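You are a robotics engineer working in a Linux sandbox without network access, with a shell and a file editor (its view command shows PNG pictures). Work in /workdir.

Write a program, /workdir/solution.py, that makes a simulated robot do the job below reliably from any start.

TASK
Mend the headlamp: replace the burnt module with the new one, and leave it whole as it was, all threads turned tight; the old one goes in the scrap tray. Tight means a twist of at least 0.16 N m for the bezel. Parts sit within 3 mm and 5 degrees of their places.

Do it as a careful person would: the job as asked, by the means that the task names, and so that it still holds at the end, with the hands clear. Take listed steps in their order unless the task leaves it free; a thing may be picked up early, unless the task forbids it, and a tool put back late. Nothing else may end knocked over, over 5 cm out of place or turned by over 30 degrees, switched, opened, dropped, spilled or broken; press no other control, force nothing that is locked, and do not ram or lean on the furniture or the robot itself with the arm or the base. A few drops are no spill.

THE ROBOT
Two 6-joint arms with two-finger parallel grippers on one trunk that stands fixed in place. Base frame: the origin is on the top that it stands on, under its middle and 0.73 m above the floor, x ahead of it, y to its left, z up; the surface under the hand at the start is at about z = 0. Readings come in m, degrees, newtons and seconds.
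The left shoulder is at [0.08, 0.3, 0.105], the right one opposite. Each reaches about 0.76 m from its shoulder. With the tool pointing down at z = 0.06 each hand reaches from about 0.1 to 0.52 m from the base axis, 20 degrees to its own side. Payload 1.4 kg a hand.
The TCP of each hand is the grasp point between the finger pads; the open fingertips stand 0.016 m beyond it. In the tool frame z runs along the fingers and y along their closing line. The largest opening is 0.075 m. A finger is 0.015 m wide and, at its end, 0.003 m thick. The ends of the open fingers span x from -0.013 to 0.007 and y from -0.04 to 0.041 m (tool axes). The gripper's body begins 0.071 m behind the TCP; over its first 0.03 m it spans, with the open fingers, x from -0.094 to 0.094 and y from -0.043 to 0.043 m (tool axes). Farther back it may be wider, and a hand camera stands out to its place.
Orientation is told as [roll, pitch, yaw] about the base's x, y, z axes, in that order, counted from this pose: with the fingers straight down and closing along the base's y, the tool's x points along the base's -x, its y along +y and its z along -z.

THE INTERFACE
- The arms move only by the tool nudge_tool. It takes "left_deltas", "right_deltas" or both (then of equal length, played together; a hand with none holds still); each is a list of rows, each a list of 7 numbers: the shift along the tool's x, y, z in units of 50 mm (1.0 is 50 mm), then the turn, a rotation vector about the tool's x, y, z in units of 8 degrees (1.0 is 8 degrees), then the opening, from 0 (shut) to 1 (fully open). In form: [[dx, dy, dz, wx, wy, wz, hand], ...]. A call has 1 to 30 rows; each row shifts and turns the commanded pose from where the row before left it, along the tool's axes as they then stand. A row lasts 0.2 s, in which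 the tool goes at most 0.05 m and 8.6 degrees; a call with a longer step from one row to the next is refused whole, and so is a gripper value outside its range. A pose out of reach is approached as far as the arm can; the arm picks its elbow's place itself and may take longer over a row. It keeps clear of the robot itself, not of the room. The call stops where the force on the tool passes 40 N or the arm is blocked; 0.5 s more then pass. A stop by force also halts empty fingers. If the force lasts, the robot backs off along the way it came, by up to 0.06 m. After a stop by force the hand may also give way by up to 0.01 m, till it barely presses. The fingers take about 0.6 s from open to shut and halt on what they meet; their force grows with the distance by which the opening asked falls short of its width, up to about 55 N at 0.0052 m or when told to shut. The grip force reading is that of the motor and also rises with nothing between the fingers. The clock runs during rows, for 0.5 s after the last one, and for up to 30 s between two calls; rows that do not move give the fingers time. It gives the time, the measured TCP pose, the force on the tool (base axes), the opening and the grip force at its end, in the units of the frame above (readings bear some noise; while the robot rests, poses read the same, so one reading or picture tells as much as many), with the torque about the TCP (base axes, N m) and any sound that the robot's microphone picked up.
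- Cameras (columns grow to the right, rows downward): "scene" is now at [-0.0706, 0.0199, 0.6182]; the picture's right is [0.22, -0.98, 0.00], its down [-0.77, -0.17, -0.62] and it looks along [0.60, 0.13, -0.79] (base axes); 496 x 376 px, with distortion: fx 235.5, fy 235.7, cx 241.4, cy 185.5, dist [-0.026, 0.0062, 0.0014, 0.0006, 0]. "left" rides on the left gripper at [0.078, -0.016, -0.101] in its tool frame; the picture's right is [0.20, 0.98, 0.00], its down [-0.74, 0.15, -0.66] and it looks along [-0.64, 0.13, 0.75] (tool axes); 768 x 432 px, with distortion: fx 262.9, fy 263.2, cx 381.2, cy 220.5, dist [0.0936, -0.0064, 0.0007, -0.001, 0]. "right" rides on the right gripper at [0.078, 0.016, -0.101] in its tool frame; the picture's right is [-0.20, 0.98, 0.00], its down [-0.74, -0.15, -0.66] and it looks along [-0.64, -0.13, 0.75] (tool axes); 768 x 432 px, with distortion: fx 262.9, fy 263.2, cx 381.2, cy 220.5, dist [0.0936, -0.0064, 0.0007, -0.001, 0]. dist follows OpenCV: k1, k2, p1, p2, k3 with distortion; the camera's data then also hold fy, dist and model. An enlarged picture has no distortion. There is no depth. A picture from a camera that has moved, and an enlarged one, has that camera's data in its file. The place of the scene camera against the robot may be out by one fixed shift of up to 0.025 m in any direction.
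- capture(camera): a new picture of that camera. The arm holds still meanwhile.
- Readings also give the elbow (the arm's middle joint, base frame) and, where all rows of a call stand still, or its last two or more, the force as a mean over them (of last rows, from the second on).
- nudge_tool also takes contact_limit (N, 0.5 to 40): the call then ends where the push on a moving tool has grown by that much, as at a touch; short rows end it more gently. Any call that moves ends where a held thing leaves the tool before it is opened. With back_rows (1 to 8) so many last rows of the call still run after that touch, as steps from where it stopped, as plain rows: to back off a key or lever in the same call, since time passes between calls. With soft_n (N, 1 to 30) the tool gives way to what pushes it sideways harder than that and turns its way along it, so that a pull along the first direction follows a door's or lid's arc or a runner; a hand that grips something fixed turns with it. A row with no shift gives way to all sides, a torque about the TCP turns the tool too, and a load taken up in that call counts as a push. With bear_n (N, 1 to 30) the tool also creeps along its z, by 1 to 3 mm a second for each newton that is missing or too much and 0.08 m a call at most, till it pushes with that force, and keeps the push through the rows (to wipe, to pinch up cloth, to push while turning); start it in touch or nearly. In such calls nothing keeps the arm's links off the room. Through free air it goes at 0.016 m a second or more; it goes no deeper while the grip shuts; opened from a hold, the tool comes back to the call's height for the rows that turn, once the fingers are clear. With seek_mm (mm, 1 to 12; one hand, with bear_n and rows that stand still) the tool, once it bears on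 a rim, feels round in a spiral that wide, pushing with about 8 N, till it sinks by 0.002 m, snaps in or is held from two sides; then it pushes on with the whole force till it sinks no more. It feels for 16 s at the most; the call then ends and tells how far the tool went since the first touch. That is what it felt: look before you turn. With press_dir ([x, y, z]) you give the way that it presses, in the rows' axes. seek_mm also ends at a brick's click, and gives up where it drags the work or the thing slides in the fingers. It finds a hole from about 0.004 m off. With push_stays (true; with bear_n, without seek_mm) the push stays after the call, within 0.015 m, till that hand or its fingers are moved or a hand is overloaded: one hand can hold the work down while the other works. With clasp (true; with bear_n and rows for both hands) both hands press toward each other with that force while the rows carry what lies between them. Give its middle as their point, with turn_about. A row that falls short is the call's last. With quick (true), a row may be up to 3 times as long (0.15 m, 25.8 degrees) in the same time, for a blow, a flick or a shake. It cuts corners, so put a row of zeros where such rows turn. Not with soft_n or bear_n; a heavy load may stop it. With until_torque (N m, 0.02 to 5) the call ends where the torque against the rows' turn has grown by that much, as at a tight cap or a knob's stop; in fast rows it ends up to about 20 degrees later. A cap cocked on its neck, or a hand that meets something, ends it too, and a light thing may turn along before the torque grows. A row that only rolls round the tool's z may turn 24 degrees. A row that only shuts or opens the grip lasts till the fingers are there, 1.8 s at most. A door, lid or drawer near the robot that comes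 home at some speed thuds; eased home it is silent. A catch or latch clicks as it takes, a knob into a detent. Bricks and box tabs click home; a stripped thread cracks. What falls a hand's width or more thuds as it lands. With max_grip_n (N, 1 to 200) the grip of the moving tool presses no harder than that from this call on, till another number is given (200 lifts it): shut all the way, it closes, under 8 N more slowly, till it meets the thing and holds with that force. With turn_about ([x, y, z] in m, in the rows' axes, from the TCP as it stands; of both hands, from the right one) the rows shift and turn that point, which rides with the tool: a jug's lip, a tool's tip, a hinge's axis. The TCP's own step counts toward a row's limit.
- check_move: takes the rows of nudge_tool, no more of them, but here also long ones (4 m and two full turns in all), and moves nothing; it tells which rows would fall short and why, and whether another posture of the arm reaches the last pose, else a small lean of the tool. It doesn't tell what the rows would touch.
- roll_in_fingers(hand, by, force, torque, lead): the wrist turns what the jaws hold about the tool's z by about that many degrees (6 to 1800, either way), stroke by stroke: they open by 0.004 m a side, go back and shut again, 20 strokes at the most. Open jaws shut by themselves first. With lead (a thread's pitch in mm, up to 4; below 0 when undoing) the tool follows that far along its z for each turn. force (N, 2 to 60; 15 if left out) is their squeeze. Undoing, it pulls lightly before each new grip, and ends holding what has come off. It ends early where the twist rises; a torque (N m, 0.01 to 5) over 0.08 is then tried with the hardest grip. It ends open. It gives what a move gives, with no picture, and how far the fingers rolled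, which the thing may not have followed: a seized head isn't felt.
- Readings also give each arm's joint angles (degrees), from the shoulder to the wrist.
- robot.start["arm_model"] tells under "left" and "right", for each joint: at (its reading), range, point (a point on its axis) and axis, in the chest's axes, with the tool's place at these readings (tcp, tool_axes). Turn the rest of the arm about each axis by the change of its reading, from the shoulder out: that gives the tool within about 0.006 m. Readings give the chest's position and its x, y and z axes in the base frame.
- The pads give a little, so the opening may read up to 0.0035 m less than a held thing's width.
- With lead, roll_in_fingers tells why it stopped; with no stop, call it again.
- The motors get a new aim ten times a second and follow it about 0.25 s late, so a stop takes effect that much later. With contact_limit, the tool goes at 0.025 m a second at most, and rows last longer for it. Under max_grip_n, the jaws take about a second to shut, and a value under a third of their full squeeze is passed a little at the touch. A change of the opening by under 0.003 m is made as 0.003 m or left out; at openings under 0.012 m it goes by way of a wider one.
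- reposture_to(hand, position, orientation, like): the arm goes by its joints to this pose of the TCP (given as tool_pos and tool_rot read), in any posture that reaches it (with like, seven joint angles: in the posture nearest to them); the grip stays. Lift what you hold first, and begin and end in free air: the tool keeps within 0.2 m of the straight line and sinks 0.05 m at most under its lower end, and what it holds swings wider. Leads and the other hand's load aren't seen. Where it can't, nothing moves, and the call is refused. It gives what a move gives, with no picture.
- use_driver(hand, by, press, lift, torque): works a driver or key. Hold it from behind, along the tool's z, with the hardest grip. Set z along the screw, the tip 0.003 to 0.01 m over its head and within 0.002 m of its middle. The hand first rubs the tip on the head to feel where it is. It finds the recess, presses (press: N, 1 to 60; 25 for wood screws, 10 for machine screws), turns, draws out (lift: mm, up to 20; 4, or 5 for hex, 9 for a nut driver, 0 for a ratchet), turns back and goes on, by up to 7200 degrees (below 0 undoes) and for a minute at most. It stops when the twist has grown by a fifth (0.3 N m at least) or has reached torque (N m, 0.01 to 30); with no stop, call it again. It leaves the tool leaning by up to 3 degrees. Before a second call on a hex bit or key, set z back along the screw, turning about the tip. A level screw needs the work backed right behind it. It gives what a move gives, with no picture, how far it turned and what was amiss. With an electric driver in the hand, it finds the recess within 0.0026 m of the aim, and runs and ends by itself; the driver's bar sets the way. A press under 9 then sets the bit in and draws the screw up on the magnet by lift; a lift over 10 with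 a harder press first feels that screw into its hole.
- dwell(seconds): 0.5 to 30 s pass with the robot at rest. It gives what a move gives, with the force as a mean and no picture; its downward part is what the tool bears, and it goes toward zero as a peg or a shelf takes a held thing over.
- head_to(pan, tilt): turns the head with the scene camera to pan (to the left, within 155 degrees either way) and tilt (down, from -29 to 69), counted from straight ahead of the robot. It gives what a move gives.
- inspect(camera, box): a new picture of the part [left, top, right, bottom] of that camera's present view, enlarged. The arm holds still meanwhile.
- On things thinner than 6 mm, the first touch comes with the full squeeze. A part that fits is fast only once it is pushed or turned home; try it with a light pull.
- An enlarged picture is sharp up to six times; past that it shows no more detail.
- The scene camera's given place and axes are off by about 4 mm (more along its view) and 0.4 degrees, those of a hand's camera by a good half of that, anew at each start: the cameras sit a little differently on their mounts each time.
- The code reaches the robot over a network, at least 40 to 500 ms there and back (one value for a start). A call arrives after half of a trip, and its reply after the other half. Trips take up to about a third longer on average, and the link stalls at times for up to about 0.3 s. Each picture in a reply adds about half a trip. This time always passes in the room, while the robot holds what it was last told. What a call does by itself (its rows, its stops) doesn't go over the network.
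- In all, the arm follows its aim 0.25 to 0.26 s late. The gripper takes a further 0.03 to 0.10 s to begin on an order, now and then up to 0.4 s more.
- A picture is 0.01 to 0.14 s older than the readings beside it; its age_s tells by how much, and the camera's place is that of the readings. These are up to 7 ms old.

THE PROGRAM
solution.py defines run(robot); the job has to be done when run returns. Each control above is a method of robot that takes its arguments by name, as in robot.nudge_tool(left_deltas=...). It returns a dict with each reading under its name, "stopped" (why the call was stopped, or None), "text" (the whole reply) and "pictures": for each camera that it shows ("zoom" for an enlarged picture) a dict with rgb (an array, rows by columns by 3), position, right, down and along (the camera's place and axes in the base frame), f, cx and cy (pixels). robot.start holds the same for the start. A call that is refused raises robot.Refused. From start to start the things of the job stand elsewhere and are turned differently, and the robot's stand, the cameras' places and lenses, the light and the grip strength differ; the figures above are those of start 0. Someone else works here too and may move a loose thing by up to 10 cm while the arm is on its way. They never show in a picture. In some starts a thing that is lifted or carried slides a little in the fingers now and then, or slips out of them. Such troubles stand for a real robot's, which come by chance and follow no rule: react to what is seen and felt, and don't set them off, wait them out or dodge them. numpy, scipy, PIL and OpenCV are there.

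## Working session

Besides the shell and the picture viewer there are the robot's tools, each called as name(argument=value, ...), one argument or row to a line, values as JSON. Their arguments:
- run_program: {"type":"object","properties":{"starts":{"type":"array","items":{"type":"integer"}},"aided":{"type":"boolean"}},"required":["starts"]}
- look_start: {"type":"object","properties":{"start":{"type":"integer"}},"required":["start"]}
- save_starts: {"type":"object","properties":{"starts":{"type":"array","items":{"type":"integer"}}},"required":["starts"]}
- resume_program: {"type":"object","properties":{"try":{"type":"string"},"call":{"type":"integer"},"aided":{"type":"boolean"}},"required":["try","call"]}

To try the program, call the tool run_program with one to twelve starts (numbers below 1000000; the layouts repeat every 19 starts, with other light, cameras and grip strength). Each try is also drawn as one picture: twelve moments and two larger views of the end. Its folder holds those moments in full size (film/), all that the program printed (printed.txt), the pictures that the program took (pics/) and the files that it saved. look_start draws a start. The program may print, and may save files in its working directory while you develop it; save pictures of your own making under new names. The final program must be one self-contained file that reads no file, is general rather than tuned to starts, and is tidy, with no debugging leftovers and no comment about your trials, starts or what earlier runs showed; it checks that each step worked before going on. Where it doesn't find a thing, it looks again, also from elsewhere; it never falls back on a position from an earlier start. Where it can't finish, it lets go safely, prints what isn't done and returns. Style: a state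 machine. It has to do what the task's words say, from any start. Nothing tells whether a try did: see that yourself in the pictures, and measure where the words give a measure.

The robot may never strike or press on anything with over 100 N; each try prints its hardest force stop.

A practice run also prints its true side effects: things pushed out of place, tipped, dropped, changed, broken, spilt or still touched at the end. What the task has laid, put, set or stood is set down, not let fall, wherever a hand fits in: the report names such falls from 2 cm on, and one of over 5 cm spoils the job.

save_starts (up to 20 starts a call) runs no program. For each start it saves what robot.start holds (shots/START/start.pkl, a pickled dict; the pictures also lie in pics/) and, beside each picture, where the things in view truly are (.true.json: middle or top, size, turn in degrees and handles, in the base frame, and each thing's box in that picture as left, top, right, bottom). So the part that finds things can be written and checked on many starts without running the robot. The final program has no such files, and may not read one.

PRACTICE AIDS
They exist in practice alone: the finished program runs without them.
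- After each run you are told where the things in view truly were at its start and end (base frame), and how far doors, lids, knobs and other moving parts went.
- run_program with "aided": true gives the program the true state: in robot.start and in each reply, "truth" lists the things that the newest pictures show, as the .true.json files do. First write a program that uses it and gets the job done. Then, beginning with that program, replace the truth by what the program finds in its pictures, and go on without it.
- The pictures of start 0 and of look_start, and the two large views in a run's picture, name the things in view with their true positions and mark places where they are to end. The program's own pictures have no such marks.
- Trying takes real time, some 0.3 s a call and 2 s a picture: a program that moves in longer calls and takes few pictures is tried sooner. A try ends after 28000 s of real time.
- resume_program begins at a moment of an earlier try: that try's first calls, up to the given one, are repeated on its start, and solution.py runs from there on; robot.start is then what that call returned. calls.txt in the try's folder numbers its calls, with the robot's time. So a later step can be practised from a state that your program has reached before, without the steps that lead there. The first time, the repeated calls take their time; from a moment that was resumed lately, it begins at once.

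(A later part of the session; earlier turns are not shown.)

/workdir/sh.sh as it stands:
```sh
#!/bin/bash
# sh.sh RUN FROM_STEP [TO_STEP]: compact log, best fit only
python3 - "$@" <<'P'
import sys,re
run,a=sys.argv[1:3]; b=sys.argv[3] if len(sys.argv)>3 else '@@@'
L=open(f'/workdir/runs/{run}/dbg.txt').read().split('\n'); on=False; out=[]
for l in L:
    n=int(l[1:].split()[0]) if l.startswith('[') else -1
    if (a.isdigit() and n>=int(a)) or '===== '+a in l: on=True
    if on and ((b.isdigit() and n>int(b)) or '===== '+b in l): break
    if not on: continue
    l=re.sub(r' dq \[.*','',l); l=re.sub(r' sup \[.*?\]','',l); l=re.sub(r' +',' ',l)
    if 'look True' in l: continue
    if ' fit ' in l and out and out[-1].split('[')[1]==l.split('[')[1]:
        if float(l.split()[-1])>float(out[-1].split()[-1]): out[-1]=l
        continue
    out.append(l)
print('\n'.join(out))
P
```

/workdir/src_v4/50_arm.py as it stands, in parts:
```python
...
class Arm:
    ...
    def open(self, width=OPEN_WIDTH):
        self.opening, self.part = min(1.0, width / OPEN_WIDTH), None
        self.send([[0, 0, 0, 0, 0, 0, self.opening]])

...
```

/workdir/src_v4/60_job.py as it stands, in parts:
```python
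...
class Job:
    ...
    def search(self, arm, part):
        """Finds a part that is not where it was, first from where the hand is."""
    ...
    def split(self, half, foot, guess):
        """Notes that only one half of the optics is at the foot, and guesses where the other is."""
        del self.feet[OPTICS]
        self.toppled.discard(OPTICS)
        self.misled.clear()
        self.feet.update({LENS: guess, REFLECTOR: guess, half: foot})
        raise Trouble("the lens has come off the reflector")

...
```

```bash
cd /workdir && cat inj2.py && cat dev.py | head -150
```

```text
"""dev only: lets parts go in mid-carry; the state machine has to recover"""
import dev,lamp,numpy as np
from dev import *
RNG=np.random.default_rng(); ARMED={}; TODO=set()
_send=Arm.send
def send(s,rows,**k):
    if ARMED.get('now') and s.part and len(rows)>2:
        ARMED['now']=False; i=int(RNG.integers(1,min(len(rows),6))); op=(s.width+.006)/OPEN_WIDTH
        for r in rows[i:]: r[6]=op
        out('#### DROP',s.part.name,'row',i,'of',len(rows))
        _send(s,rows[:i+2],**k); _send(s,[[0]*6+[op]]*2+[[0]*7]*5); s.command=s.goal=s.angles; raise Trouble('dropped')
    return _send(s,rows,**k)
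Arm.send=send
_move=Arm.move
def move(s,point,*a,**k):
    if s.part in TODO and distance(point,s.held[:3,3])>.04: TODO.remove(s.part); ARMED['now']=True
    return _move(s,point,*a,**k)
Arm.move=move
_park=Job.park_optics
def park_optics(job):
    if REFLECTOR in TODO:
        del job.feet[OPTICS]; job.feet[REFLECTOR]=job.seat_of(REFLECTOR); job.feet[LENS]=job.seat_of(LENS)
        snap(job,Step.PARK_OPTICS); job.park(LENS); job.park(REFLECTOR)
    else: _park(job)
Job.park_optics=park_optics
def run(robot):
    TODO.update([REFLECTOR if RNG.random()<.7 else OPTICS,OLD_MODULE,NEW_MODULE]); dev.run(robot)
"""Development wrapper: logs calls, fits and the truth."""
import sys,pickle,time,traceback,importlib,numpy as np,cv2
sys.path.insert(0,'/workdir')
import lamp
from lamp import *
np.set_printoptions(suppress=True,linewidth=220,precision=1,floatmode='fixed')
G=dict(clock=0,n=0,truth={},pic=0,Bc=None); FITS=[]; SH=[]
def out(*a):
    with open('dbg.txt','a') as f: print(f"[{G['n']} {G['clock']:.0f}s]",*a,file=f)
def W(p): return (np.asarray(p)+(G['Bc'] if G['Bc'] is not None else 0))*1000
class Rec:
    def __init__(s,r): s.r=r; s.start=r.start; s.Refused=r.Refused; s.see(r.start)
    def see(s,r):
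        G['clock']=r.get('clock',G['clock'])
        for t in r.get('truth') or []:
            if 'centre' in t:
                if t['name']=='headlamp board': G['Bc']=np.array([*t['centre'][:2],0])
                if any(k in t['name'] for k in ('switch','board','leaflet')) or 'foot_top_z' not in t: continue
                v=(*t['centre'][:2],t['foot_top_z'][0],t['tilt'])
                if G['truth'].get(t['name'])!=v: out('      TRUTH',t['name'],np.array(v[:3])*1000,'tilt',t['tilt'],'yaw',t['yaw'])
                G['truth'][t['name']]=v
    def __getattr__(s,name):
        def call(**kw):
            G['n']+=1; r=getattr(s.r,name)(**kw); s.see(r); G['last']=r
            for p in r.get('pictures',{}).values(): p['n']=G['n']
            extra=[l for l in r['text'].split('\n') if any(k in l for k in ('sound','hear','reach','stopp','Stop','click','thud','crack'))]
            if r['stopped'] or extra: out('   NOTE',r['stopped'],extra)
            return r
        return call
def wrap(cls,name,fn,before=None):
    if not hasattr(cls,name): return
    f=getattr(cls,name)
    def g(s,*a,**k):
        pre=before(s,*a,**k) if before else None
        r=f(s,*a,**k); fn(s,r,pre,*a,**k); return r
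    setattr(cls,name,g)
def st(a):
    r=G['last']; h=a.held; e=(a.tool[:3,3]-a.calibration.tool(a.goal)[:3,3])*1000
    return f"{a.side[0]} foot {W(h[:3,3])} tilt {lamp.tilt_of(h):.1f} spin {a.spin:.0f} err {e} F {r.get(a.side+'_wrist_force')} tw {a.twist} w {a.width}"
for m in ('move','shake'): wrap(Arm,m,lambda s,r,pre,*a,m=m,**k:out(m,st(s)))
for m in ('open','close'): wrap(Arm,m,lambda s,r,pre,*a,m=m,**k:out(m,st(s),G['last'].get(s.side+'_gripper_force')))
wrap(Arm,'look',lambda s,r,pre:out('  look',s.sure,'jump',(s.tool[:3,3]-pre)*1000,'dq',np.degrees(s.calibration.values[:6])),lambda s:s.tool[:3,3])
wrap(Arm,'shake',lambda s,r,pre,*a:SH.append((G['n'],s.side,s.part is not None,s.goal,s.angles,s.command)))
wrap(View,'__init__',lambda s,r,pre,p:setattr(s,'n',p.get('n',0)))
def spot(s,r,pre,v,*a,**k): G['sup']=[round(float(x[1]),2) for x in r]; r or isinstance(s,Toppled) or out('    nospot',s.name)
wrap(Shape,'spot',spot)
def fit(s,r,pre,vs,p,ex,play):
    v=vs[0]
    if isinstance(s,Toppled): return
    tilt,rise=play.tilt,play.rise
    FITS.append(dict(n=v.n,name=s.name,cam=v.pose,pose=r[0],start=p,expected=ex,rise=rise,share=r[1],tilt=tilt,hidden=np.packbits(v.hidden),zoom=not v.lens.any(),truth=dict(G['truth']),Bc=G['Bc']))
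    if not v.lens.any(): out('    fit',s.name,W(r[0][:3,3]),'tilt',np.degrees(r[0][:2,2]),f"sup {G['sup']} share {r[1]:.2f}")
wrap(Shape,'fit',fit)
wrap(Job,'plan',lambda s,r,pre,part,*a:out('PLAN',part.name,r[0].side,'lean',round(float(np.degrees(np.arcsin(r[1][0,2])))),r[2]))
wrap(Job,'find',lambda s,r,pre,v,part:out('  find',part.name,v.n,('array',W(s.feet[part])) if r else None))
wrap(Job,'find_toppled',lambda s,r,pre,part:out('  find toppled',part.name,('array',W(s.feet[part]))))
wrap(Toppled,'locate',lambda s,r,pre,*a:out('  tumble locate',s.part.name,W(r[0][:3,3]),100*r[0][:3,2],'share %.2f'%r[1]))
wrap(Job,'plan_tumble',lambda s,r,pre,part,p:out('PLAN',part.name,r[0].side,'tumble',np.array(r[1:]),'top',100*p[:3,2],'at',W(p[:3,3])))
SHAPES={s.name:s for s in [*vars(lamp).values(),*TOPPLED.values()] if isinstance(s,Shape)}
class Pk(pickle.Pickler):
    def persistent_id(s,o): return o.name if isinstance(o,Shape) else 'robot' if isinstance(o,Rec) else None
def snap(job,step):
    out('=====',step.name)
    for v in filter(None,(job.scene,job.first_overview)):
        for k in ('tones','slopes','board','rim','board_tones'): v.__dict__.pop(k,None)
    Pk(open(f"state_{G['n']}_{step.name}.pkl",'wb')).dump((job,{k:G[k] for k in ('n','truth','Bc','clock')}))
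def load_state(robot,path):
    rec=Rec(robot)
    class Up(pickle.Unpickler):
        def persistent_load(s,p): return rec if p=='robot' else SHAPES[p]
    job,g=Up(open('/workdir/runs/'+path,'rb')).load(); G.update(g); G['last']=robot.start; job.toppled=set(job.__dict__.get('toppled',())); job.__dict__.setdefault('tops',{}); job.__dict__.setdefault('misled',[]); job.__dict__.setdefault('first_overview',None)
    return job
for step in Step: wrap(Job,step.name.lower(),lambda *a,**k:None,lambda s,step=step:snap(s,step))
for name in ('find_tray','find_lamp'):
    def g(v,f=getattr(lamp,name),name=name):
        r=f(v); out('  '+name,v.n,None if r is None else W(r)); return r
    setattr(lamp,name,g)
def sb(l,a,b,f=lamp.stays_behind):
    r=f(l,a,b); out('  stays_behind',r); FITS.append(dict(name='stays',lamp=l,n=[a.n,b.n],cams=[a.pose,b.pose],hidden=[np.packbits(v.hidden) for v in (a,b)],r=r)); return r
lamp.stays_behind=sb
_t=Trouble.__init__
def ti(s,*a): _t(s,*a); out('!!!! TROUBLE',*a)
Trouble.__init__=ti
def run(robot,state=None,script=None):
    t=time.time()
    try:
        if state is None: lamp.run(Rec(robot))
        elif script is None: load_state(robot,state).run()
        else: script(load_state(robot,state))
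    except Exception: out(traceback.format_exc()); print(traceback.format_exc()[-600:])
    finally: out('END real',round(time.time()-t)); pickle.dump(FITS,open('fits.pkl','wb')); pickle.dump(SH,open('shakes.pkl','wb'))
```

```bash
cd /workdir && cat runs/043_start260/printed.txt | head -40; ./sh.sh 043_start260 200 262 | cut -c1-190 | head -120
```

```text
Trying to take off the reflector and lens: dropped.
Trying to put the lens back on the reflector: the reflector has toppled.
Trying to put the lens back on the reflector: the lens is not between the fingers.
Trying to put the lens back on the reflector: the lens does not sit right.
Trying to put the lens back on the reflector: the reflector has toppled.
Trying to stand up what has toppled: the reflector has toppled.
Trying to stand up what has toppled: the fingers did not close on the reflector.
Trying to stand up what has toppled: the fingers did not close on the reflector.
Trying to stand up what has toppled: the reflector has toppled.
Trying to stand up what has toppled: the fingers did not close on the reflector.
Trying to stand up what has toppled: the fingers did not close on the reflector.
Trying to stand up what has toppled: the fingers did not close on the reflector.
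Trying to stand up what has toppled: the reflector has toppled.
Trying to stand up what has toppled: the fingers did not close on the reflector.
Not done: stand up what has toppled; put the lens back on the reflector; put the burnt module in the scrap tray; put in the new module; put back the reflector and lens; put back the bezel; screw the bezel tight; draw the hands clear.
[200 329s] TRUTH reflector [201.0 135.0 9.0] tilt 90 yaw -105.0
[200 329s] close l foot [200.7 135.3 11.4] tilt 0.2 spin -38 err [ 0.3 -0.3 -0.7] F [0.6, -0.8, -0.1] tw 0.0 w 0.034 13.7
[201 331s] TRUTH reflector [200.0 136.0 70.0] tilt 90 yaw -104.0
[201 331s] move l foot [200.1 136.2 73.3] tilt 0.3 spin -38 err [-0.6 0.8 -0.7] F [1.9, 1.1, -0.6] tw -0.06 w 0.034
[202 333s] TRUTH reflector [197.0 157.0 71.0] tilt 91 yaw -135.0
[202 333s] NOTE None ["left hand out of reach, approached as far as the arm can: row 6 (row 6: the arm would meet the robot's body; short by 0.003 m and 4.0 degrees)"]
[202 333s] move l foot [197.5 156.5 73.3] tilt 0.4 spin 70 err [ 1.1 -44.6 -0.7] F [-0.5, -0.5, 1.0] tw 0.03 w 0.034
[203 336s] TRUTH reflector [195.0 149.0 65.0] tilt 32 yaw -126.0
[203 336s] NOTE None ['left hand out of reach, approached as far as the arm can: row 11 (row 11: joint 4 at its end (1 is at the shoulder); short by 0.002 m and 6.0 degrees)']
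[203 336s] move l foot [192.1 149.3 69.4] tilt 6.8 spin 70 err [ 8.2 -46.3 -3.8] F [-1.0, 2.0, 0.0] tw 0.01 w 0.034
[204 338s] TRUTH reflector [193.0 144.0 25.0] tilt 31 yaw -127.0
[204 338s] move l foot [189.6 143.3 28.4] tilt 6.6 spin 70 err [ 5.9 -52.3 6.5] F [1.9, -1.7, 8.9] tw -0.03 w 0.034
[205 340s] TRUTH reflector [193.0 143.0 25.0] tilt 31 yaw -126.0
[205 340s] move l foot [189.8 142.9 27.2] tilt 6.6 spin 70 err [ 5.9 -52.8 16.3] F [1.1, -0.7, 13.5] tw -0.03 w 0.034
[206 341s] TRUTH reflector [204.0 140.0 12.0] tilt 0 yaw -101.0
[206 341s] TRUTH burnt module [270.0 101.0 43.0] tilt 0 yaw -89.0
[206 341s] open l foot [186.4 139.9 27.7] tilt 6.8 spin 70 err [ 2.6 -55.8 16.9] F [-0.3, -3.8, 14.1] tw -0.22 w 0.0515 0.1
[207 343s] TRUTH burnt module [271.0 99.0 43.0] tilt 0 yaw -90.0
[207 343s] NOTE None ['left hand out of reach, approached as far as the arm can: row 6 (row 6: joint 4 at its end (1 is at the shoulder); short by 0.004 m and 0.0 degrees)']
[207 343s] move l foot [232.9 120.5 51.3] tilt 7.0 spin 70 err [ 54.4 -16.7 -7.9] F [-1.1, 1.2, 0.1] tw 0.02 w 0.0518
[208 344s] move l foot [183.8 152.7 45.5] tilt 7.3 spin 70 err [ -7.5 -44.0 -15.1] F [1.1, -0.3, 1.6] tw -0.03 w 0.0518
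[209 344s] nospot reflector
[210 344s] nospot reflector
[210 344s] nospot reflector
[210 344s] nospot reflector
[210 344s] nospot reflector
[210 344s] find reflector 210 None
[211 347s] move l foot [227.1 127.0 50.3] tilt 7.1 spin 70 err [ 42.6 -22.4 -10.3] F [-1.1, 0.4, -1.1] tw 0.05 w 0.0518
[212 350s] NOTE None ["left hand out of reach, approached as far as the arm can: row 12 (row 12: the arm would meet the robot's body; short by 0.012 m and 6.0 degrees)"]
[212 350s] move l foot [140.9 233.5 95.2] tilt 5.9 spin 0 err [-168.4 -166.6 -54.8] F [1.3, -0.2, -0.8] tw -0.07 w 0.0518
[213 350s] nospot reflector
[213 350s] nospot reflector
[213 350s] nospot reflector
[213 350s] find reflector 213 None
[214 353s] move l foot [ 73.3 -24.7 136.5] tilt 7.2 spin 0 err [-193.6 -165.8 -33.5] F [-0.1, 3.0, -0.9] tw 0.08 w 0.0518
[215 353s] nospot reflector
[215 353s] find reflector 215 ('array', array([204.5, 142.5, 12.0]))
[215 353s] ===== JOIN_OPTICS
[215 353s] PLAN reflector left lean 0 0
[216 355s] NOTE None ["left hand out of reach, approached as far as the arm can: row 3 (row 3: the arm would meet the robot's body; short by 0.019 m and 2.0 degrees)"]
[216 355s] move l foot [ 39.0 -29.8 72.5] tilt 8.4 spin 0 err [-166.8 -169.5 3.5] F [0.8, -1.1, 0.7] tw 0.05 w 0.0518
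[217 356s] open l foot [ 39.0 -28.7 71.2] tilt 8.3 spin 0 err [-166.9 -168.5 2.3] F [-0.3, -1.0, 1.5] tw 0.02 w 0.0637 0.1
[219 356s] fit reflector [216.6 131.6 11.7] tilt [ 0.1 -0.0] share 0.19
[220 356s] nospot reflector
[220 356s] nospot reflector
[220 356s] nospot reflector
[220 356s] nospot reflector
[220 356s] find reflector 220 None
[221 358s] NOTE None ["left hand out of reach, approached as far as the arm can: row 1 (row 1: the arm would meet the robot's body; short by 0.006 m and 1.0 degrees)"]
[221 358s] move l foot [41.8 -8.1 89.8] tilt 7.1 spin 0 err [-267.4 -408.2 -60.2] F [0.2, -4.2, 1.0] tw 0.03 w 0.064
[222 358s] nospot reflector
[222 358s] nospot reflector
[222 358s] nospot reflector
[222 358s] nospot reflector
[222 358s] find reflector 222 None
[223 359s] NOTE None ["left hand out of reach, approached as far as the arm can: row 1 (row 1: the arm would meet the robot's body; short by 0.027 m and 6.0 degrees)"]
[223 359s] move l foot [41.7 -8.0 89.7] tilt 7.0 spin 0 err [-225.2 -149.1 -80.3] F [0.2, -1.5, -0.1] tw -0.04 w 0.064
[224 359s] nospot reflector
[224 359s] nospot reflector
[224 359s] nospot reflector
[224 359s] find reflector 224 ('array', array([203.5, 142.5, 12.0]))
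[224 359s] PLAN reflector left lean 0 -30
[225 361s] NOTE None ["left hand out of reach, approached as far as the arm can: row 1 (row 1: the arm would meet the robot's body; short by 0.02 m and 4.0 degrees)"]
[225 361s] move l foot [40.1 -8.9 68.5] tilt 7.0 spin -30 err [-165.4 -149.9 -0.4] F [-0.2, -1.8, 0.2] tw -0.02 w 0.064
[226 362s] open l foot [40.1 -8.9 68.5] tilt 7.0 spin -30 err [-165.4 -149.9 -0.4] F [1.3, -2.1, -0.1] tw -0.02 w 0.064 0.3
[228 362s] fit reflector [205.0 142.8 11.6] tilt [0.0 0.1] share 0.96
[228 362s] PLAN lens left lean 0 30
[229 366s] move l foot [187.1 -33.2 76.7] tilt 6.5 spin 30 err [-161.9 -211.6 10.8] F [-1.7, 4.4, -1.3] tw 0.05 w 0.0637
[230 367s] open l foot [187.6 -33.4 76.6] tilt 6.4 spin 30 err [-161.4 -211.8 10.7] F [-1.7, 2.3, -1.4] tw 0.02 w 0.0637 0.1
[231 367s] nospot lens
[232 367s] nospot lens
[232 367s] nospot lens
[232 367s] nospot lens
[232 367s] nospot lens
[232 367s] find lens 232 None
[233 370s] move l foot [250.9 187.5 143.1] tilt 5.5 spin 0 err [ -58.4 -212.5 -6.9] F [1.4, -0.8, 0.1] tw -0.01 w 0.0637
[234 370s] nospot lens
[234 370s] nospot lens
[234 370s] nospot lens
[234 370s] nospot lens
[234 370s] find lens 234 None
[235 373s] move l foot [ 91.6 -27.4 177.7] tilt 6.5 spin 0 err [-175.3 -168.5 7.7] F [-0.1, 3.1, -2.5] tw -0.02 w 0.0637
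[236 373s] nospot lens
[236 373s] nospot lens
[236 373s] nospot lens
[236 373s] nospot lens
[236 373s] find lens 236 None
[237 376s] move l foot [ 91.0 -25.8 175.1] tilt 6.6 spin 60 err [-175.9 -166.9 5.1] F [0.2, -2.8, 1.6] tw -0.01 w 0.0637
[238 376s] nospot lens
[238 376s] nospot lens
[238 376s] nospot lens
[238 376s] nospot lens
[238 376s] find lens 238 None
[239 381s] move l foot [ 91.7 -25.5 175.2] tilt 6.7 spin -60 err [-175.1 -166.6 5.2] F [-0.1, -3.5, 2.1] tw -0.04 w 0.0637
[240 381s] nospot lens
[240 381s] nospot lens
[240 381s] nospot lens
[240 381s] nospot lens
[240 381s] find lens 240 None
[241 384s] move l foot [250.1 189.6 149.2] tilt 6.7 spin 0 err [ -59.1 -210.5 -0.8] F [0.9, -0.9, 1.7] tw 0.04 w 0.0637
[242 388s] move r foot [208.1 -69.9 167.9] tilt 0.2 spin 0 err [ 0.2 0.1 -2.1] F [-2.2, -3.1, -2.2] tw 0.01 w 0.0749
[243 388s] nospot lens
[243 388s] nospot lens
[243 388s] nospot lens
[243 388s] find lens 243 ('array', array([345.5, 180.5, 12.0]))
[243 388s] PLAN lens left lean 0 -30
[244 392s] move r foot [ 310.0 -381.2 148.5] tilt 0.3 spin 0 err [ 0.7 -1.2 -1.5] F [-3.2, 0.7, -2.2] tw -0.04 w 0.0749
[245 395s] move l foot [186.7 -34.7 74.7] tilt 7.0 spin -30 err [-160.6 -213.7 8.7] F [-1.3, 2.4, -1.2] tw -0.04 w 0.0637
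[246 395s] open l foot [186.6 -34.8 74.8] tilt 7.0 spin -30 err [-160.7 -213.8 8.8] F [-1.0, 1.8, 0.1] tw -0.01 w 0.0637 0.0
[248 395s] fit lens [346.8 181.8 11.7] tilt [-0.4 -0.2] share 0.77
[249 397s] move l foot [186.1 -33.5 84.2] tilt 6.7 spin -30 err [-162.7 -214.1 9.4] F [0.9, -0.2, -1.7] tw -0.01 w 0.0637
[250 399s] TRUTH bezel [189.0 24.0 12.0] tilt 0 yaw 8.0
[250 399s] move l foot [189.0 -40.8 22.3] tilt 6.6 spin -30 err [-159.6 -221.3 10.3] F [-1.4, 1.4, 0.5] tw 0.0 w 0.0637
[251 402s] TRUTH bezel [188.0 26.0 12.0] tilt 0 yaw 8.0
[251 402s] shake l foot [189.9 -38.6 22.0] tilt 6.2 spin -30 err [-158.6 -219.3 10.0] F [-0.6, 1.4, -0.3] tw -0.02 w 0.0637
[253 402s] fit lens [344.6 180.5 13.1] tilt [-0.7 -0.5] share 0.67
[254 406s] shake l foot [242.0 21.6 18.0] tilt 8.5 spin -30 err [-102.7 -155.9 5.8] F [-3.2, -4.8, -0.7] tw 0.1 w 0.0634
[256 406s] fit lens [345.6 182.4 12.5] tilt [-0.3 -0.2] share 0.74
[257 409s] TRUTH new module [405.0 4.0 12.0] tilt 0 yaw -46.0
[257 409s] TRUTH reflector [221.0 173.0 12.0] tilt 0 yaw -102.0
```

```bash
cd /workdir && for d in runs/0[2-4]*; do n=$(grep -c "out of reach" $d/dbg.txt 2>/dev/null); [ "$n" != "0" ] && [ -n "$n" ] && echo $d $n; done; grep -h -A1 "out of reach" runs/03[0-9]*/dbg.txt runs/04[0-2]*/dbg.txt | grep -v "^--" | cut -c1-200 | head -40
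```

```text
runs/029_start207 1
runs/043_start260 8
```

```bash
cd /workdir && python3 - <<'P'
import glob,re,numpy as np
E=[]
for f in glob.glob('runs/0[2-4]*/dbg.txt'):
    if '043_start260' in f: continue
    for l in open(f):
        m=re.search(r'\] (move|shake) .*? err \[(.*?)\]',l)
        if m:
            e=np.linalg.norm([float(x) for x in m[2].split()]); E.append((e,f,l[:170].rstrip()))
E.sort(reverse=True)
print(len(E),np.percentile([e[0] for e in E],[50,90,99,99.9]))
seen={}
for e,f,l in E:
    if e<14: break
    seen.setdefault(f,[]).append((e,l))
for f,v in seen.items(): print(f,len(v),round(v[0][0]),re.sub(' +',' ',v[0][1]))
P
```

```text
16615 [ 1.63095064  3.18433667  6.25736292 17.75538056]
runs/028_start15/dbg.txt 3 60 [381 534s] move l foot [367.8 -46.9 89.8] tilt 13.8 spin -12 err [ 41.4 -42.8 -2.4] F [3.5, -2.6, 1.8] tw 0.04 w 0.0747
runs/024_start205/dbg.txt 2 56 [375 624s] move l foot [362.5 -44.7 89.7] tilt 12.9 spin -12 err [ 38.0 -40.4 -2.4] F [0.1, 1.3, -0.1] tw 0.04 w 0.0751
runs/029_start217/dbg.txt 1 35 [379 528s] move r foot [344.6 30.7 88.8] tilt 7.9 spin -18 err [23.2 26.2 -2.8] F [-4.7, -3.6, -2.0] tw 0.01 w 0.0749
runs/029_start207/dbg.txt 1 35 [246 335s] move l foot [344.7 -29.6 92.8] tilt 8.6 spin 0 err [ 21.7 -26.9 -2.9] F [-3.3, 4.8, -3.2] tw 0.02 w 0.051
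runs/042_start244/dbg.txt 4 28 [112 232s] move r foot [ 242.2 -178.3 38.7] tilt 2.0 spin 0 err [ 0.0 1.0 28.1] F [-2.5, 0.8, 25.2] tw -0.01 w 0.0456
runs/022_start8/dbg.txt 1 26 [371 605s] move l foot [342.8 -17.2 89.9] tilt 6.7 spin -16 err [ 19.3 -17.7 -1.7] F [-3.7, 3.2, -1.4] tw -0.01 w 0.0751
runs/043_start255/dbg.txt 3 26 [485 993s] move l foot [246.4 163.6 37.1] tilt 2.6 spin 70 err [ 4.3 2.9 25.3] F [-2.0, -2.4, 14.9] tw -0.2 w 0.0342
runs/024_start12/dbg.txt 1 22 [388 560s] move l foot [336.8 -18.1 90.9] tilt 5.2 spin -12 err [ 15.4 -16.3 -0.8] F [-2.6, 2.2, -2.4] tw -0.01 w 0.075
runs/029_start209/dbg.txt 1 20 [15 29s] move r foot [ 306.4 -141.5 166.4] tilt 4.5 spin 0 err [17.3 10.0 -3.6] F [-0.9, -1.0, -0.7] tw -0.01 w 0.0752
runs/024_start202/dbg.txt 1 20 [372 603s] move r foot [332.8 18.5 89.3] tilt 4.7 spin -20 err [12.3 15.3 -2.4] F [0.6, 1.0, 1.0] tw 0.02 w 0.075
runs/022_start16/dbg.txt 1 19 [6 12s] move l foot [240.7 73.1 166.3] tilt 4.1 spin 0 err [ 10.4 -15.4 -3.7] F [-0.4, -0.6, -0.6] tw -0.04 w 0.075
runs/022_start0/dbg.txt 1 18 [14 32s] move r foot [ 301.6 -143.5 166.4] tilt 4.0 spin 0 err [16.0 8.2 -3.6] F [-1.7, -0.8, -1.0] tw -0.01 w 0.075
runs/024_start15/dbg.txt 2 18 [16 28s] move l foot [269.0 98.4 167.2] tilt 3.9 spin 0 err [ 12.9 -12.3 -2.8] F [-2.0, 1.8, -1.2] tw -0.01 w 0.075
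runs/032_start226/dbg.txt 1 17 [250 362s] move r foot [ 238.2 -157.6 25.5] tilt 1.5 spin 0 err [-2.6 1.8 17.1] F [-0.5, -0.6, 19.5] tw 0.02 w 0.0342
runs/024_start206/dbg.txt 1 17 [6 12s] move l foot [223.5 75.5 166.4] tilt 3.6 spin 0 err [ 10.5 -12.6 -3.6] F [-1.1, 1.2, 0.8] tw -0.05 w 0.075
runs/029_start213/dbg.txt 2 16 [233 387s] shake l foot [216.8 -6.1 68.5] tilt 2.4 spin 0 err [-2.7 -4.1 15.5] F [1.5, -2.7, 9.7] tw -0.01 w 0.0338
```

```bash
cd /workdir && ./sh.sh 024_start205 372 380 | cut -c1-170; echo; ./sh.sh 029_start207 243 250 | cut -c1-220;  echo; ./sh.sh 022_start16 3 9 | cut -c1-170
```

```text
[372 622s] open l foot [319.3 0.1 45.3] tilt 0.2 spin -12 err [-0.5 -1.0 2.9] F [-1.6, 2.1, -1.3] tw 0.01 w 0.0751 0.0
[374 622s] fit bezel [320.1 -0.0 43.0] tilt [-0.2 0.0] share 0.75
[374 622s] ===== WITHDRAW
[375 624s] move l foot [362.5 -44.7 89.7] tilt 12.9 spin -12 err [ 38.0 -40.4 -2.4] F [0.1, 1.3, -0.1] tw 0.04 w 0.0751
[376 629s] move l foot [296.7 379.7 147.4] tilt 0.2 spin 0 err [-1.1 2.2 -2.6] F [-1.7, -1.3, -1.3] tw 0.01 w 0.0751
[376 629s] END real 1077


[244 332s] fit reflector and lens [321.0 -0.2 55.7] tilt [-0.6 0.8] share 0.78
[245 334s] TRUTH new module [321.0 0.0 43.0] tilt 0 yaw 156.0
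[245 334s] TRUTH reflector [321.0 0.0 55.0] tilt 0 yaw -92.0
[245 334s] TRUTH lens [321.0 0.0 72.0] tilt 0 yaw -90.0
[245 334s] open l foot [321.0 -0.2 55.7] tilt 1.0 spin 0 err [0.2 0.6 3.0] F [0.4, -0.8, 1.0] tw -0.01 w 0.051 0.1
[246 335s] move l foot [344.7 -29.6 92.8] tilt 8.6 spin 0 err [ 21.7 -26.9 -2.9] F [-3.3, 4.8, -3.2] tw 0.02 w 0.051
[248 335s] fit reflector and lens [320.3 0.4 55.4] tilt [-0.1 -0.3] share 0.85
[248 335s] ===== FIT_BEZEL
[248 335s] PLAN bezel left lean 0 0
[248 335s] !!!! TROUBLE the left arm cannot reach
[248 335s] ===== RECOVER
[248 335s] !!!! TROUBLE the left arm cannot reach
[248 335s] ===== RECOVER
[248 335s] !!!! TROUBLE the left arm cannot reach
[248 335s] ===== RECOVER
[248 335s] !!!! TROUBLE the left arm cannot reach
[248 335s] ===== RECOVER
[248 335s] !!!! TROUBLE the left arm cannot reach
[248 335s] ===== RECOVER
[248 335s] !!!! TROUBLE the left arm cannot reach
[248 335s] ===== RECOVER
[248 335s] !!!! TROUBLE the left arm cannot reach
[249 338s] NOTE None ["left hand out of reach, approached as far as the arm can: row 1 (row 1: the arm can't take that pose from this posture; short by 0.0 m and 5.0 degrees)"]
[249 338s] open l foot [348.8 -31.8 92.8] tilt 9.5 spin 0 err [ 24.2 -28.8 -2.8] F [-1.1, 0.7, -0.7] tw -0.04 w 0.075 0.1
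[249 338s] !!!! TROUBLE the left arm cannot reach
[250 339s] open r foot [ 319.5 -395.8 149.5] tilt 0.3 spin 0 err [ 1.8 0.4 -0.5] F [-0.4, 0.2, 0.2] tw -0.01 w 0.0748 0.1
[250 339s] END real 557


[4 9s] move l foot [236.0 78.6 168.1] tilt 2.8 spin 50 err [ 5.6 -9.9 -1.9] F [2.1, -2.4, 1.0] tw 0.03 w 0.075
[6 12s] move l foot [240.7 73.1 166.3] tilt 4.1 spin 0 err [ 10.4 -15.4 -3.7] F [-0.4, -0.6, -0.6] tw -0.04 w 0.075
[8 12s] fit bezel [ 321.4 -101.7 41.6] tilt [-0.3 0.2] share 0.83
[9 15s] move l foot [318.7 389.2 147.7] tilt 0.7 spin 0 err [-0.5 -1.0 -2.3] F [-3.1, -1.1, -2.3] tw 0.04 w 0.075
```

```bash
cd /workdir && cat runs/043_start255/printed.txt; grep -n "DROP\|=====\|TROUBLE" runs/043_start255/dbg.txt | cut -c1-120 | head -80
```

```text
Trying to take off the reflector and lens: dropped.
Trying to put the lens back on the reflector: the reflector has toppled.
Trying to put the lens back on the reflector: the reflector does not stand as it seemed to.
Trying to stand up what has toppled: the reflector does not lie where it seemed to.
Trying to put the lens back on the reflector: the reflector does not stand as it seemed to.
Trying to put the lens back on the reflector: the reflector has toppled.
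Trying to put the burnt module in the scrap tray: dropped.
Trying to put in the new module: dropped.
The headlamp is mended and the burnt module is in the scrap tray.
6:[0 0s] ===== SURVEY
44:[24 38s] ===== UNSCREW
141:[96 197s] ===== PARK_BEZEL
199:[130 238s] ===== PARK_OPTICS
271:[171 284s] #### DROP reflector row 2 of 8
275:[173 291s] !!!! TROUBLE dropped
276:[173 291s] ===== RECOVER
278:[174 292s] ===== JOIN_OPTICS
338:[195 333s] !!!! TROUBLE the reflector has toppled
339:[195 333s] ===== RECOVER
340:[195 333s] ===== RIGHT
428:[237 433s] ===== JOIN_OPTICS
626:[307 576s] !!!! TROUBLE the reflector does not stand as it seemed to
627:[307 576s] ===== RECOVER
628:[307 576s] ===== RIGHT
691:[332 648s] !!!! TROUBLE the reflector does not lie where it seemed to
692:[332 648s] ===== RECOVER
693:[332 648s] ===== JOIN_OPTICS
940:[416 825s] !!!! TROUBLE the reflector does not stand as it seemed to
941:[416 825s] ===== RECOVER
942:[416 825s] ===== RIGHT
985:[442 891s] ===== JOIN_OPTICS
1049:[464 938s] !!!! TROUBLE the reflector has toppled
1050:[464 938s] ===== RECOVER
1051:[464 938s] ===== RIGHT
1095:[490 998s] ===== JOIN_OPTICS
1166:[529 1050s] ===== SCRAP_OLD
1216:[557 1082s] #### DROP burnt module row 3 of 5
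1218:[559 1089s] !!!! TROUBLE dropped
1219:[559 1089s] ===== RECOVER
1221:[560 1090s] ===== FIT_NEW
1253:[579 1115s] #### DROP new module row 4 of 9
1255:[581 1122s] !!!! TROUBLE dropped
1256:[581 1122s] ===== RECOVER
1258:[582 1123s] ===== FIT_NEW
1331:[620 1169s] ===== FIT_OPTICS
1431:[661 1220s] ===== FIT_BEZEL
1476:[687 1256s] ===== TIGHTEN
1682:[804 1452s] ===== WITHDRAW
```

```bash
cd /workdir && cat runs/043_start258/printed.txt; grep -n "DROP\|=====\|TROUBLE" runs/043_start258/dbg.txt | cut -c1-120 | head -80; cat runs/043_start254/printed.txt; grep -n "DROP\|=====\|TROUBLE" runs/043_start254/dbg.txt | cut -c1-120 | head -80
```

```text
Trying to take off the reflector and lens: the reflector and lens has shifted in the fingers.
Trying to free the hands: dropped.
Trying to put the burnt module in the scrap tray: dropped.
Trying to put the burnt module in the scrap tray: the burnt module does not come up.
Trying to put in the new module: dropped.
Trying to put back the reflector and lens: the reflector and lens does not stand as it seemed to.
Trying to stand up what has toppled: the reflector and lens has toppled.
Trying to stand up what has toppled: the lens has come off the reflector.
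Trying to put the lens back on the reflector: the reflector has toppled.
Trying to put the lens back on the reflector: the lens does not stand as it seemed to.
The headlamp is mended and the burnt module is in the scrap tray.
6:[0 0s] ===== SURVEY
38:[22 36s] ===== UNSCREW
144:[96 212s] ===== PARK_BEZEL
208:[130 262s] ===== PARK_OPTICS
250:[147 284s] !!!! TROUBLE the reflector and lens has shifted in the fingers
251:[147 284s] ===== RECOVER
255:[148 287s] #### DROP reflector and lens row 3 of 8
258:[150 294s] !!!! TROUBLE dropped
259:[150 294s] ===== RECOVER
261:[151 296s] ===== SCRAP_OLD
299:[173 321s] #### DROP burnt module row 2 of 9
302:[175 328s] !!!! TROUBLE dropped
303:[175 328s] ===== RECOVER
305:[176 330s] ===== SCRAP_OLD
368:[208 370s] !!!! TROUBLE the burnt module does not come up
369:[208 370s] ===== RECOVER
390:[218 386s] ===== SCRAP_OLD
444:[249 440s] ===== FIT_NEW
490:[274 482s] #### DROP new module row 3 of 19
492:[276 489s] !!!! TROUBLE dropped
493:[276 489s] ===== RECOVER
495:[277 491s] ===== FIT_NEW
576:[316 544s] ===== FIT_OPTICS
768:[383 662s] !!!! TROUBLE the reflector and lens does not stand as it seemed to
769:[383 662s] ===== RECOVER
770:[383 662s] ===== RIGHT
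848:[413 754s] !!!! TROUBLE the reflector and lens has toppled
849:[413 754s] ===== RECOVER
850:[413 754s] ===== RIGHT
861:[421 770s] !!!! TROUBLE the lens has come off the reflector
862:[421 770s] ===== RECOVER
863:[421 770s] ===== JOIN_OPTICS
941:[451 868s] !!!! TROUBLE the reflector has toppled
942:[451 868s] ===== RECOVER
943:[451 868s] ===== RIGHT
987:[476 931s] ===== JOIN_OPTICS
1056:[502 967s] !!!! TROUBLE the lens does not stand as it seemed to
1057:[502 967s] ===== RECOVER
1058:[502 967s] ===== RIGHT
1094:[527 1028s] ===== JOIN_OPTICS
1168:[569 1094s] ===== FIT_OPTICS
1249:[603 1138s] ===== FIT_BEZEL
1304:[628 1180s] ===== TIGHTEN
1470:[740 1405s] ===== WITHDRAW
Trying to take off the reflector and lens: dropped.
Trying to put the lens back on the reflector: the lens does not go onto its seat.
Trying to put the lens back on the reflector: the reflector does not stand as it seemed to.
Trying to stand up what has toppled: the reflector has toppled.
Trying to put the burnt module in the scrap tray: dropped.
Trying to put the burnt module in the scrap tray: the burnt module has toppled.
Trying to stand up what has toppled: the burnt module has toppled.
Trying to stand up what has toppled: the burnt module has toppled.
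Trying to stand up what has toppled: the burnt module has toppled.
Trying to stand up what has toppled: the fingers did not close on the burnt module.
Trying to stand up what has toppled: the burnt module has toppled.
Trying to stand up what has toppled: the fingers did not close on the burnt module.
Trying to stand up what has toppled: the burnt module has toppled.
Trying to stand up what has toppled: the fingers did not close on the burnt module.
Not done: stand up what has toppled; put the burnt module in the scrap tray; put in the new module; put back the reflector and lens; put back the bezel; screw the bezel tight; draw the hands clear.
6:[0 0s] ===== SURVEY
39:[23 38s] ===== UNSCREW
133:[88 201s] ===== PARK_BEZEL
196:[126 258s] ===== PARK_OPTICS
270:[167 319s] #### DROP reflector row 2 of 10
273:[169 327s] !!!! TROUBLE dropped
274:[169 327s] ===== RECOVER
276:[170 328s] ===== JOIN_OPTICS
520:[268 508s] !!!! TROUBLE the lens does not go onto its seat
521:[268 508s] ===== RECOVER
537:[277 524s] ===== JOIN_OPTICS
668:[322 613s] !!!! TROUBLE the reflector does not stand as it seemed to
669:[322 613s] ===== RECOVER
670:[322 613s] ===== RIGHT
759:[365 734s] !!!! TROUBLE the reflector has toppled
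760:[365 734s] ===== RECOVER
761:[365 734s] ===== RIGHT
800:[390 798s] ===== JOIN_OPTICS
868:[429 864s] ===== SCRAP_OLD
900:[447 893s] #### DROP burnt module row 1 of 9
902:[449 900s] !!!! TROUBLE dropped
903:[449 900s] ===== RECOVER
905:[450 902s] ===== SCRAP_OLD
967:[472 951s] !!!! TROUBLE the burnt module has toppled
968:[472 951s] ===== RECOVER
969:[472 951s] ===== RIGHT
1032:[498 1026s] !!!! TROUBLE the burnt module has toppled
1033:[498 1026s] ===== RECOVER
1034:[498 1026s] ===== RIGHT
1097:[524 1101s] !!!! TROUBLE the burnt module has toppled
1098:[524 1101s] ===== RECOVER
1099:[524 1101s] ===== RIGHT
1163:[550 1176s] !!!! TROUBLE the burnt module has toppled
1164:[550 1176s] ===== RECOVER
1165:[550 1176s] ===== RIGHT
1184:[567 1233s] !!!! TROUBLE the fingers did not close on the burnt module
1185:[567 1233s] ===== RECOVER
1187:[568 1235s] ===== RIGHT
1252:[595 1314s] !!!! TROUBLE the burnt module has toppled
1253:[595 1314s] ===== RECOVER
1254:[595 1314s] ===== RIGHT
1272:[611 1363s] !!!! TROUBLE the fingers did not close on the burnt module
1273:[611 1363s] ===== RECOVER
1275:[612 1365s] ===== RIGHT
1339:[638 1432s] !!!! TROUBLE the burnt module has toppled
1340:[638 1432s] ===== RECOVER
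1341:[638 1432s] ===== RIGHT
1359:[654 1478s] !!!! TROUBLE the fingers did not close on the burnt module
1360:[654 1478s] ===== RECOVER
```

```bash
cd /workdir && ./sh.sh 043_start258 140 152 | cut -c1-150; echo ...; ./sh.sh 043_start258 196 219 | cut -c1-150
```

```text
[141 276s] fit neck's side [319.6 0.4 43.6] tilt [ 0.1 -0.1] share 0.92
[143 276s] fit reflector and lens [319.2 -0.7 55.1] tilt [-1.0 0.1] share 0.76
[144 282s] TRUTH reflector [320.0 0.0 55.0] tilt 0 yaw -89.0
[144 282s] TRUTH lens [320.0 0.0 72.0] tilt 1 yaw -88.0
[144 282s] close l foot [320.2 -0.5 54.7] tilt 0.1 spin 0 err [ 0.1 -0.7 0.3] F [-0.7, -0.4, 1.4] tw -0.03 w 0.034 16.9
[145 284s] TRUTH reflector [320.0 0.0 56.0] tilt 0 yaw -91.0
[145 284s] TRUTH lens [319.0 0.0 87.0] tilt 4 yaw -87.0
[145 284s] move l foot [319.7 -0.8 73.4] tilt 0.1 spin 0 err [-0.5 -0.4 -0.6] F [-2.9, 5.0, -2.8] tw 0.01 w 0.0336
[146 284s] TRUTH reflector [319.0 0.0 57.0] tilt 0 yaw -91.0
[146 284s] TRUTH lens [319.0 0.0 88.0] tilt 4 yaw -87.0
[146 284s] TRUTH burnt module [319.0 0.0 43.0] tilt 0 yaw -89.0
[147 284s] TRUTH reflector [320.0 0.0 57.0] tilt 0 yaw -91.0
[147 284s] fit reflector and lens [317.7 0.1 73.5] tilt [2.1 2.1] share 0.58
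[147 284s] !!!! TROUBLE the reflector and lens has shifted in the fingers
[147 284s] ===== RECOVER
[148 287s] TRUTH reflector [319.0 1.0 82.0] tilt 1 yaw -91.0
[148 287s] TRUTH lens [319.0 1.0 114.0] tilt 4 yaw -87.0
[148 287s] move l foot [318.9 0.1 73.9] tilt 0.1 spin 0 err [-0.9 0.9 -0.1] F [-3.3, 3.8, -2.0] tw 0.02 w 0.0336
[148 287s] #### DROP reflector and lens row 3 of 8
[149 290s] TRUTH reflector [294.0 60.0 11.0] tilt 26 yaw -85.0
[149 290s] TRUTH lens [343.0 163.0 11.0] tilt 158 yaw 9.0
[150 294s] !!!! TROUBLE dropped
[150 294s] ===== RECOVER
[151 296s] open l foot [271.7 99.1 74.4] tilt 0.5 spin 0 err [-0.0 -0.0 0.0] F [0.7, -0.1, 0.2] tw 0.02 w 0.0515 0.1
[151 296s] ===== SCRAP_OLD
[151 296s] PLAN burnt module left lean 10 0
[152 298s] move l foot [319.4 1.8 64.4] tilt 0.2 spin 0 err [-1.9 2.7 1.0] F [-1.4, 3.0, -1.7] tw -0.04 w 0.0515
...
[196 360s] TRUTH lens [346.0 168.0 12.0] tilt 162 yaw 16.0
[196 360s] TRUTH burnt module [362.0 142.0 12.0] tilt 0 yaw -50.0
[196 360s] close l foot [364.2 142.6 17.4] tilt 1.2 spin -30 err [2.8 1.5 5.3] F [-0.8, 0.8, 2.0] tw -0.01 w 0.0228 14.3
[197 362s] TRUTH burnt module [364.0 141.0 60.0] tilt 1 yaw -50.0
[197 362s] move l foot [365.9 143.6 66.0] tilt 0.0 spin -30 err [ 1.7 1.0 -7.8] F [-2.8, 0.6, -1.4] tw -0.01 w 0.0228
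[198 362s] TRUTH burnt module [364.0 141.0 62.0] tilt 1 yaw -50.0
[199 362s] fit burnt module [364.2 142.3 61.3] tilt [ 0.4 -0.3] share 1.00
[200 365s] TRUTH burnt module [364.0 140.0 65.0] tilt 1 yaw -50.0
[200 365s] move l foot [364.9 142.3 66.4] tilt 0.2 spin -30 err [ 0.8 0.1 -7.4] F [0.2, -0.2, -1.5] tw 0.04 w 0.0228
[202 365s] fit burnt module [364.0 141.0 65.6] tilt [ 0.3 -0.0] share 0.99
[203 367s] TRUTH burnt module [366.0 140.0 67.0] tilt 1 yaw -50.0
[203 367s] move l foot [365.8 140.1 67.3] tilt 0.1 spin -30 err [ 1.8 -0.9 -6.5] F [0.1, -0.1, -1.1] tw 0.0 w 0.0228
[205 367s] fit burnt module [365.9 140.7 67.1] tilt [-0.0 0.1] share 1.00
[206 370s] TRUTH burnt module [367.0 139.0 68.0] tilt 1 yaw -50.0
[206 370s] move l foot [365.9 139.1 67.9] tilt 0.1 spin -30 err [ 0.1 -1.6 -5.9] F [-4.4, 2.8, -1.7] tw -0.04 w 0.0228
[208 370s] fit burnt module [366.6 139.8 68.2] tilt [-0.0 0.0] share 0.99
[208 370s] !!!! TROUBLE the burnt module does not come up
[208 370s] ===== RECOVER
[209 373s] TRUTH burnt module [367.0 139.0 67.0] tilt 1 yaw -50.0
[209 373s] move l foot [367.6 139.1 67.9] tilt 0.1 spin -30 err [ 1.0 -0.6 -5.9] F [1.0, -0.3, 0.0] tw 0.04 w 0.0228
[210 374s] TRUTH burnt module [369.0 138.0 70.0] tilt 1 yaw -50.0
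[210 374s] move l foot [368.7 138.7 68.1] tilt 0.2 spin -30 err [ 1.2 -0.3 -5.7] F [-1.6, 0.7, -1.3] tw -0.01 w 0.0228
[211 377s] TRUTH burnt module [243.0 -59.0 65.0] tilt 1 yaw -17.0
[211 377s] move l foot [242.4 -60.1 67.5] tilt 0.2 spin -100 err [ 1.4 -0.0 -6.3] F [-3.3, 5.5, -1.8] tw -0.03 w 0.0228
[212 379s] TRUTH burnt module [243.0 -58.0 12.0] tilt 0 yaw -17.0
[212 379s] move l foot [242.3 -61.5 13.7] tilt 0.3 spin -100 err [ 1.2 -1.3 -3.4] F [0.5, -0.8, 3.3] tw 0.04 w 0.0228
[213 380s] TRUTH lens [346.0 168.0 12.0] tilt 163 yaw 16.0
[213 380s] close l foot [242.7 -61.1 16.2] tilt 0.2 spin -100 err [ 1.6 -1.0 -3.2] F [-1.7, 1.5, 0.4] tw 0.02 w 0.023 7.8
[214 383s] TRUTH lens [346.0 168.0 11.0] tilt 163 yaw 16.0
[214 383s] TRUTH burnt module [243.0 -59.0 12.0] tilt 0 yaw -18.0
[214 383s] move l foot [242.1 -62.6 6.1] tilt 1.0 spin -100 err [ 1.1 -2.1 6.8] F [0.4, -0.1, 5.3] tw -0.01 w 0.0232
[215 384s] open l foot [242.6 -62.8 0.3] tilt 0.7 spin -100 err [ 1.6 -2.4 0.9] F [0.3, -0.8, 1.7] tw -0.04 w 0.0402 0.1
[216 386s] TRUTH lens [346.0 168.0 11.0] tilt 162 yaw 16.0
[216 386s] move l foot [244.1 -63.2 50.6] tilt 0.3 spin -100 err [ 1.7 -0.4 -7.5] F [-2.5, 3.4, -1.6] tw 0.02 w 0.0402
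[218 386s] fit burnt module [242.5 -57.4 12.7] tilt [-0.0 -0.0] share 0.92
[218 386s] ===== SCRAP_OLD
[218 386s] PLAN burnt module left lean 0 90
[219 389s] move l foot [246.4 -60.8 50.2] tilt 0.3 spin -100 err [ 2.1 -0.9 -7.9] F [0.7, -2.0, 0.0] tw 0.01 w 0.0402
```

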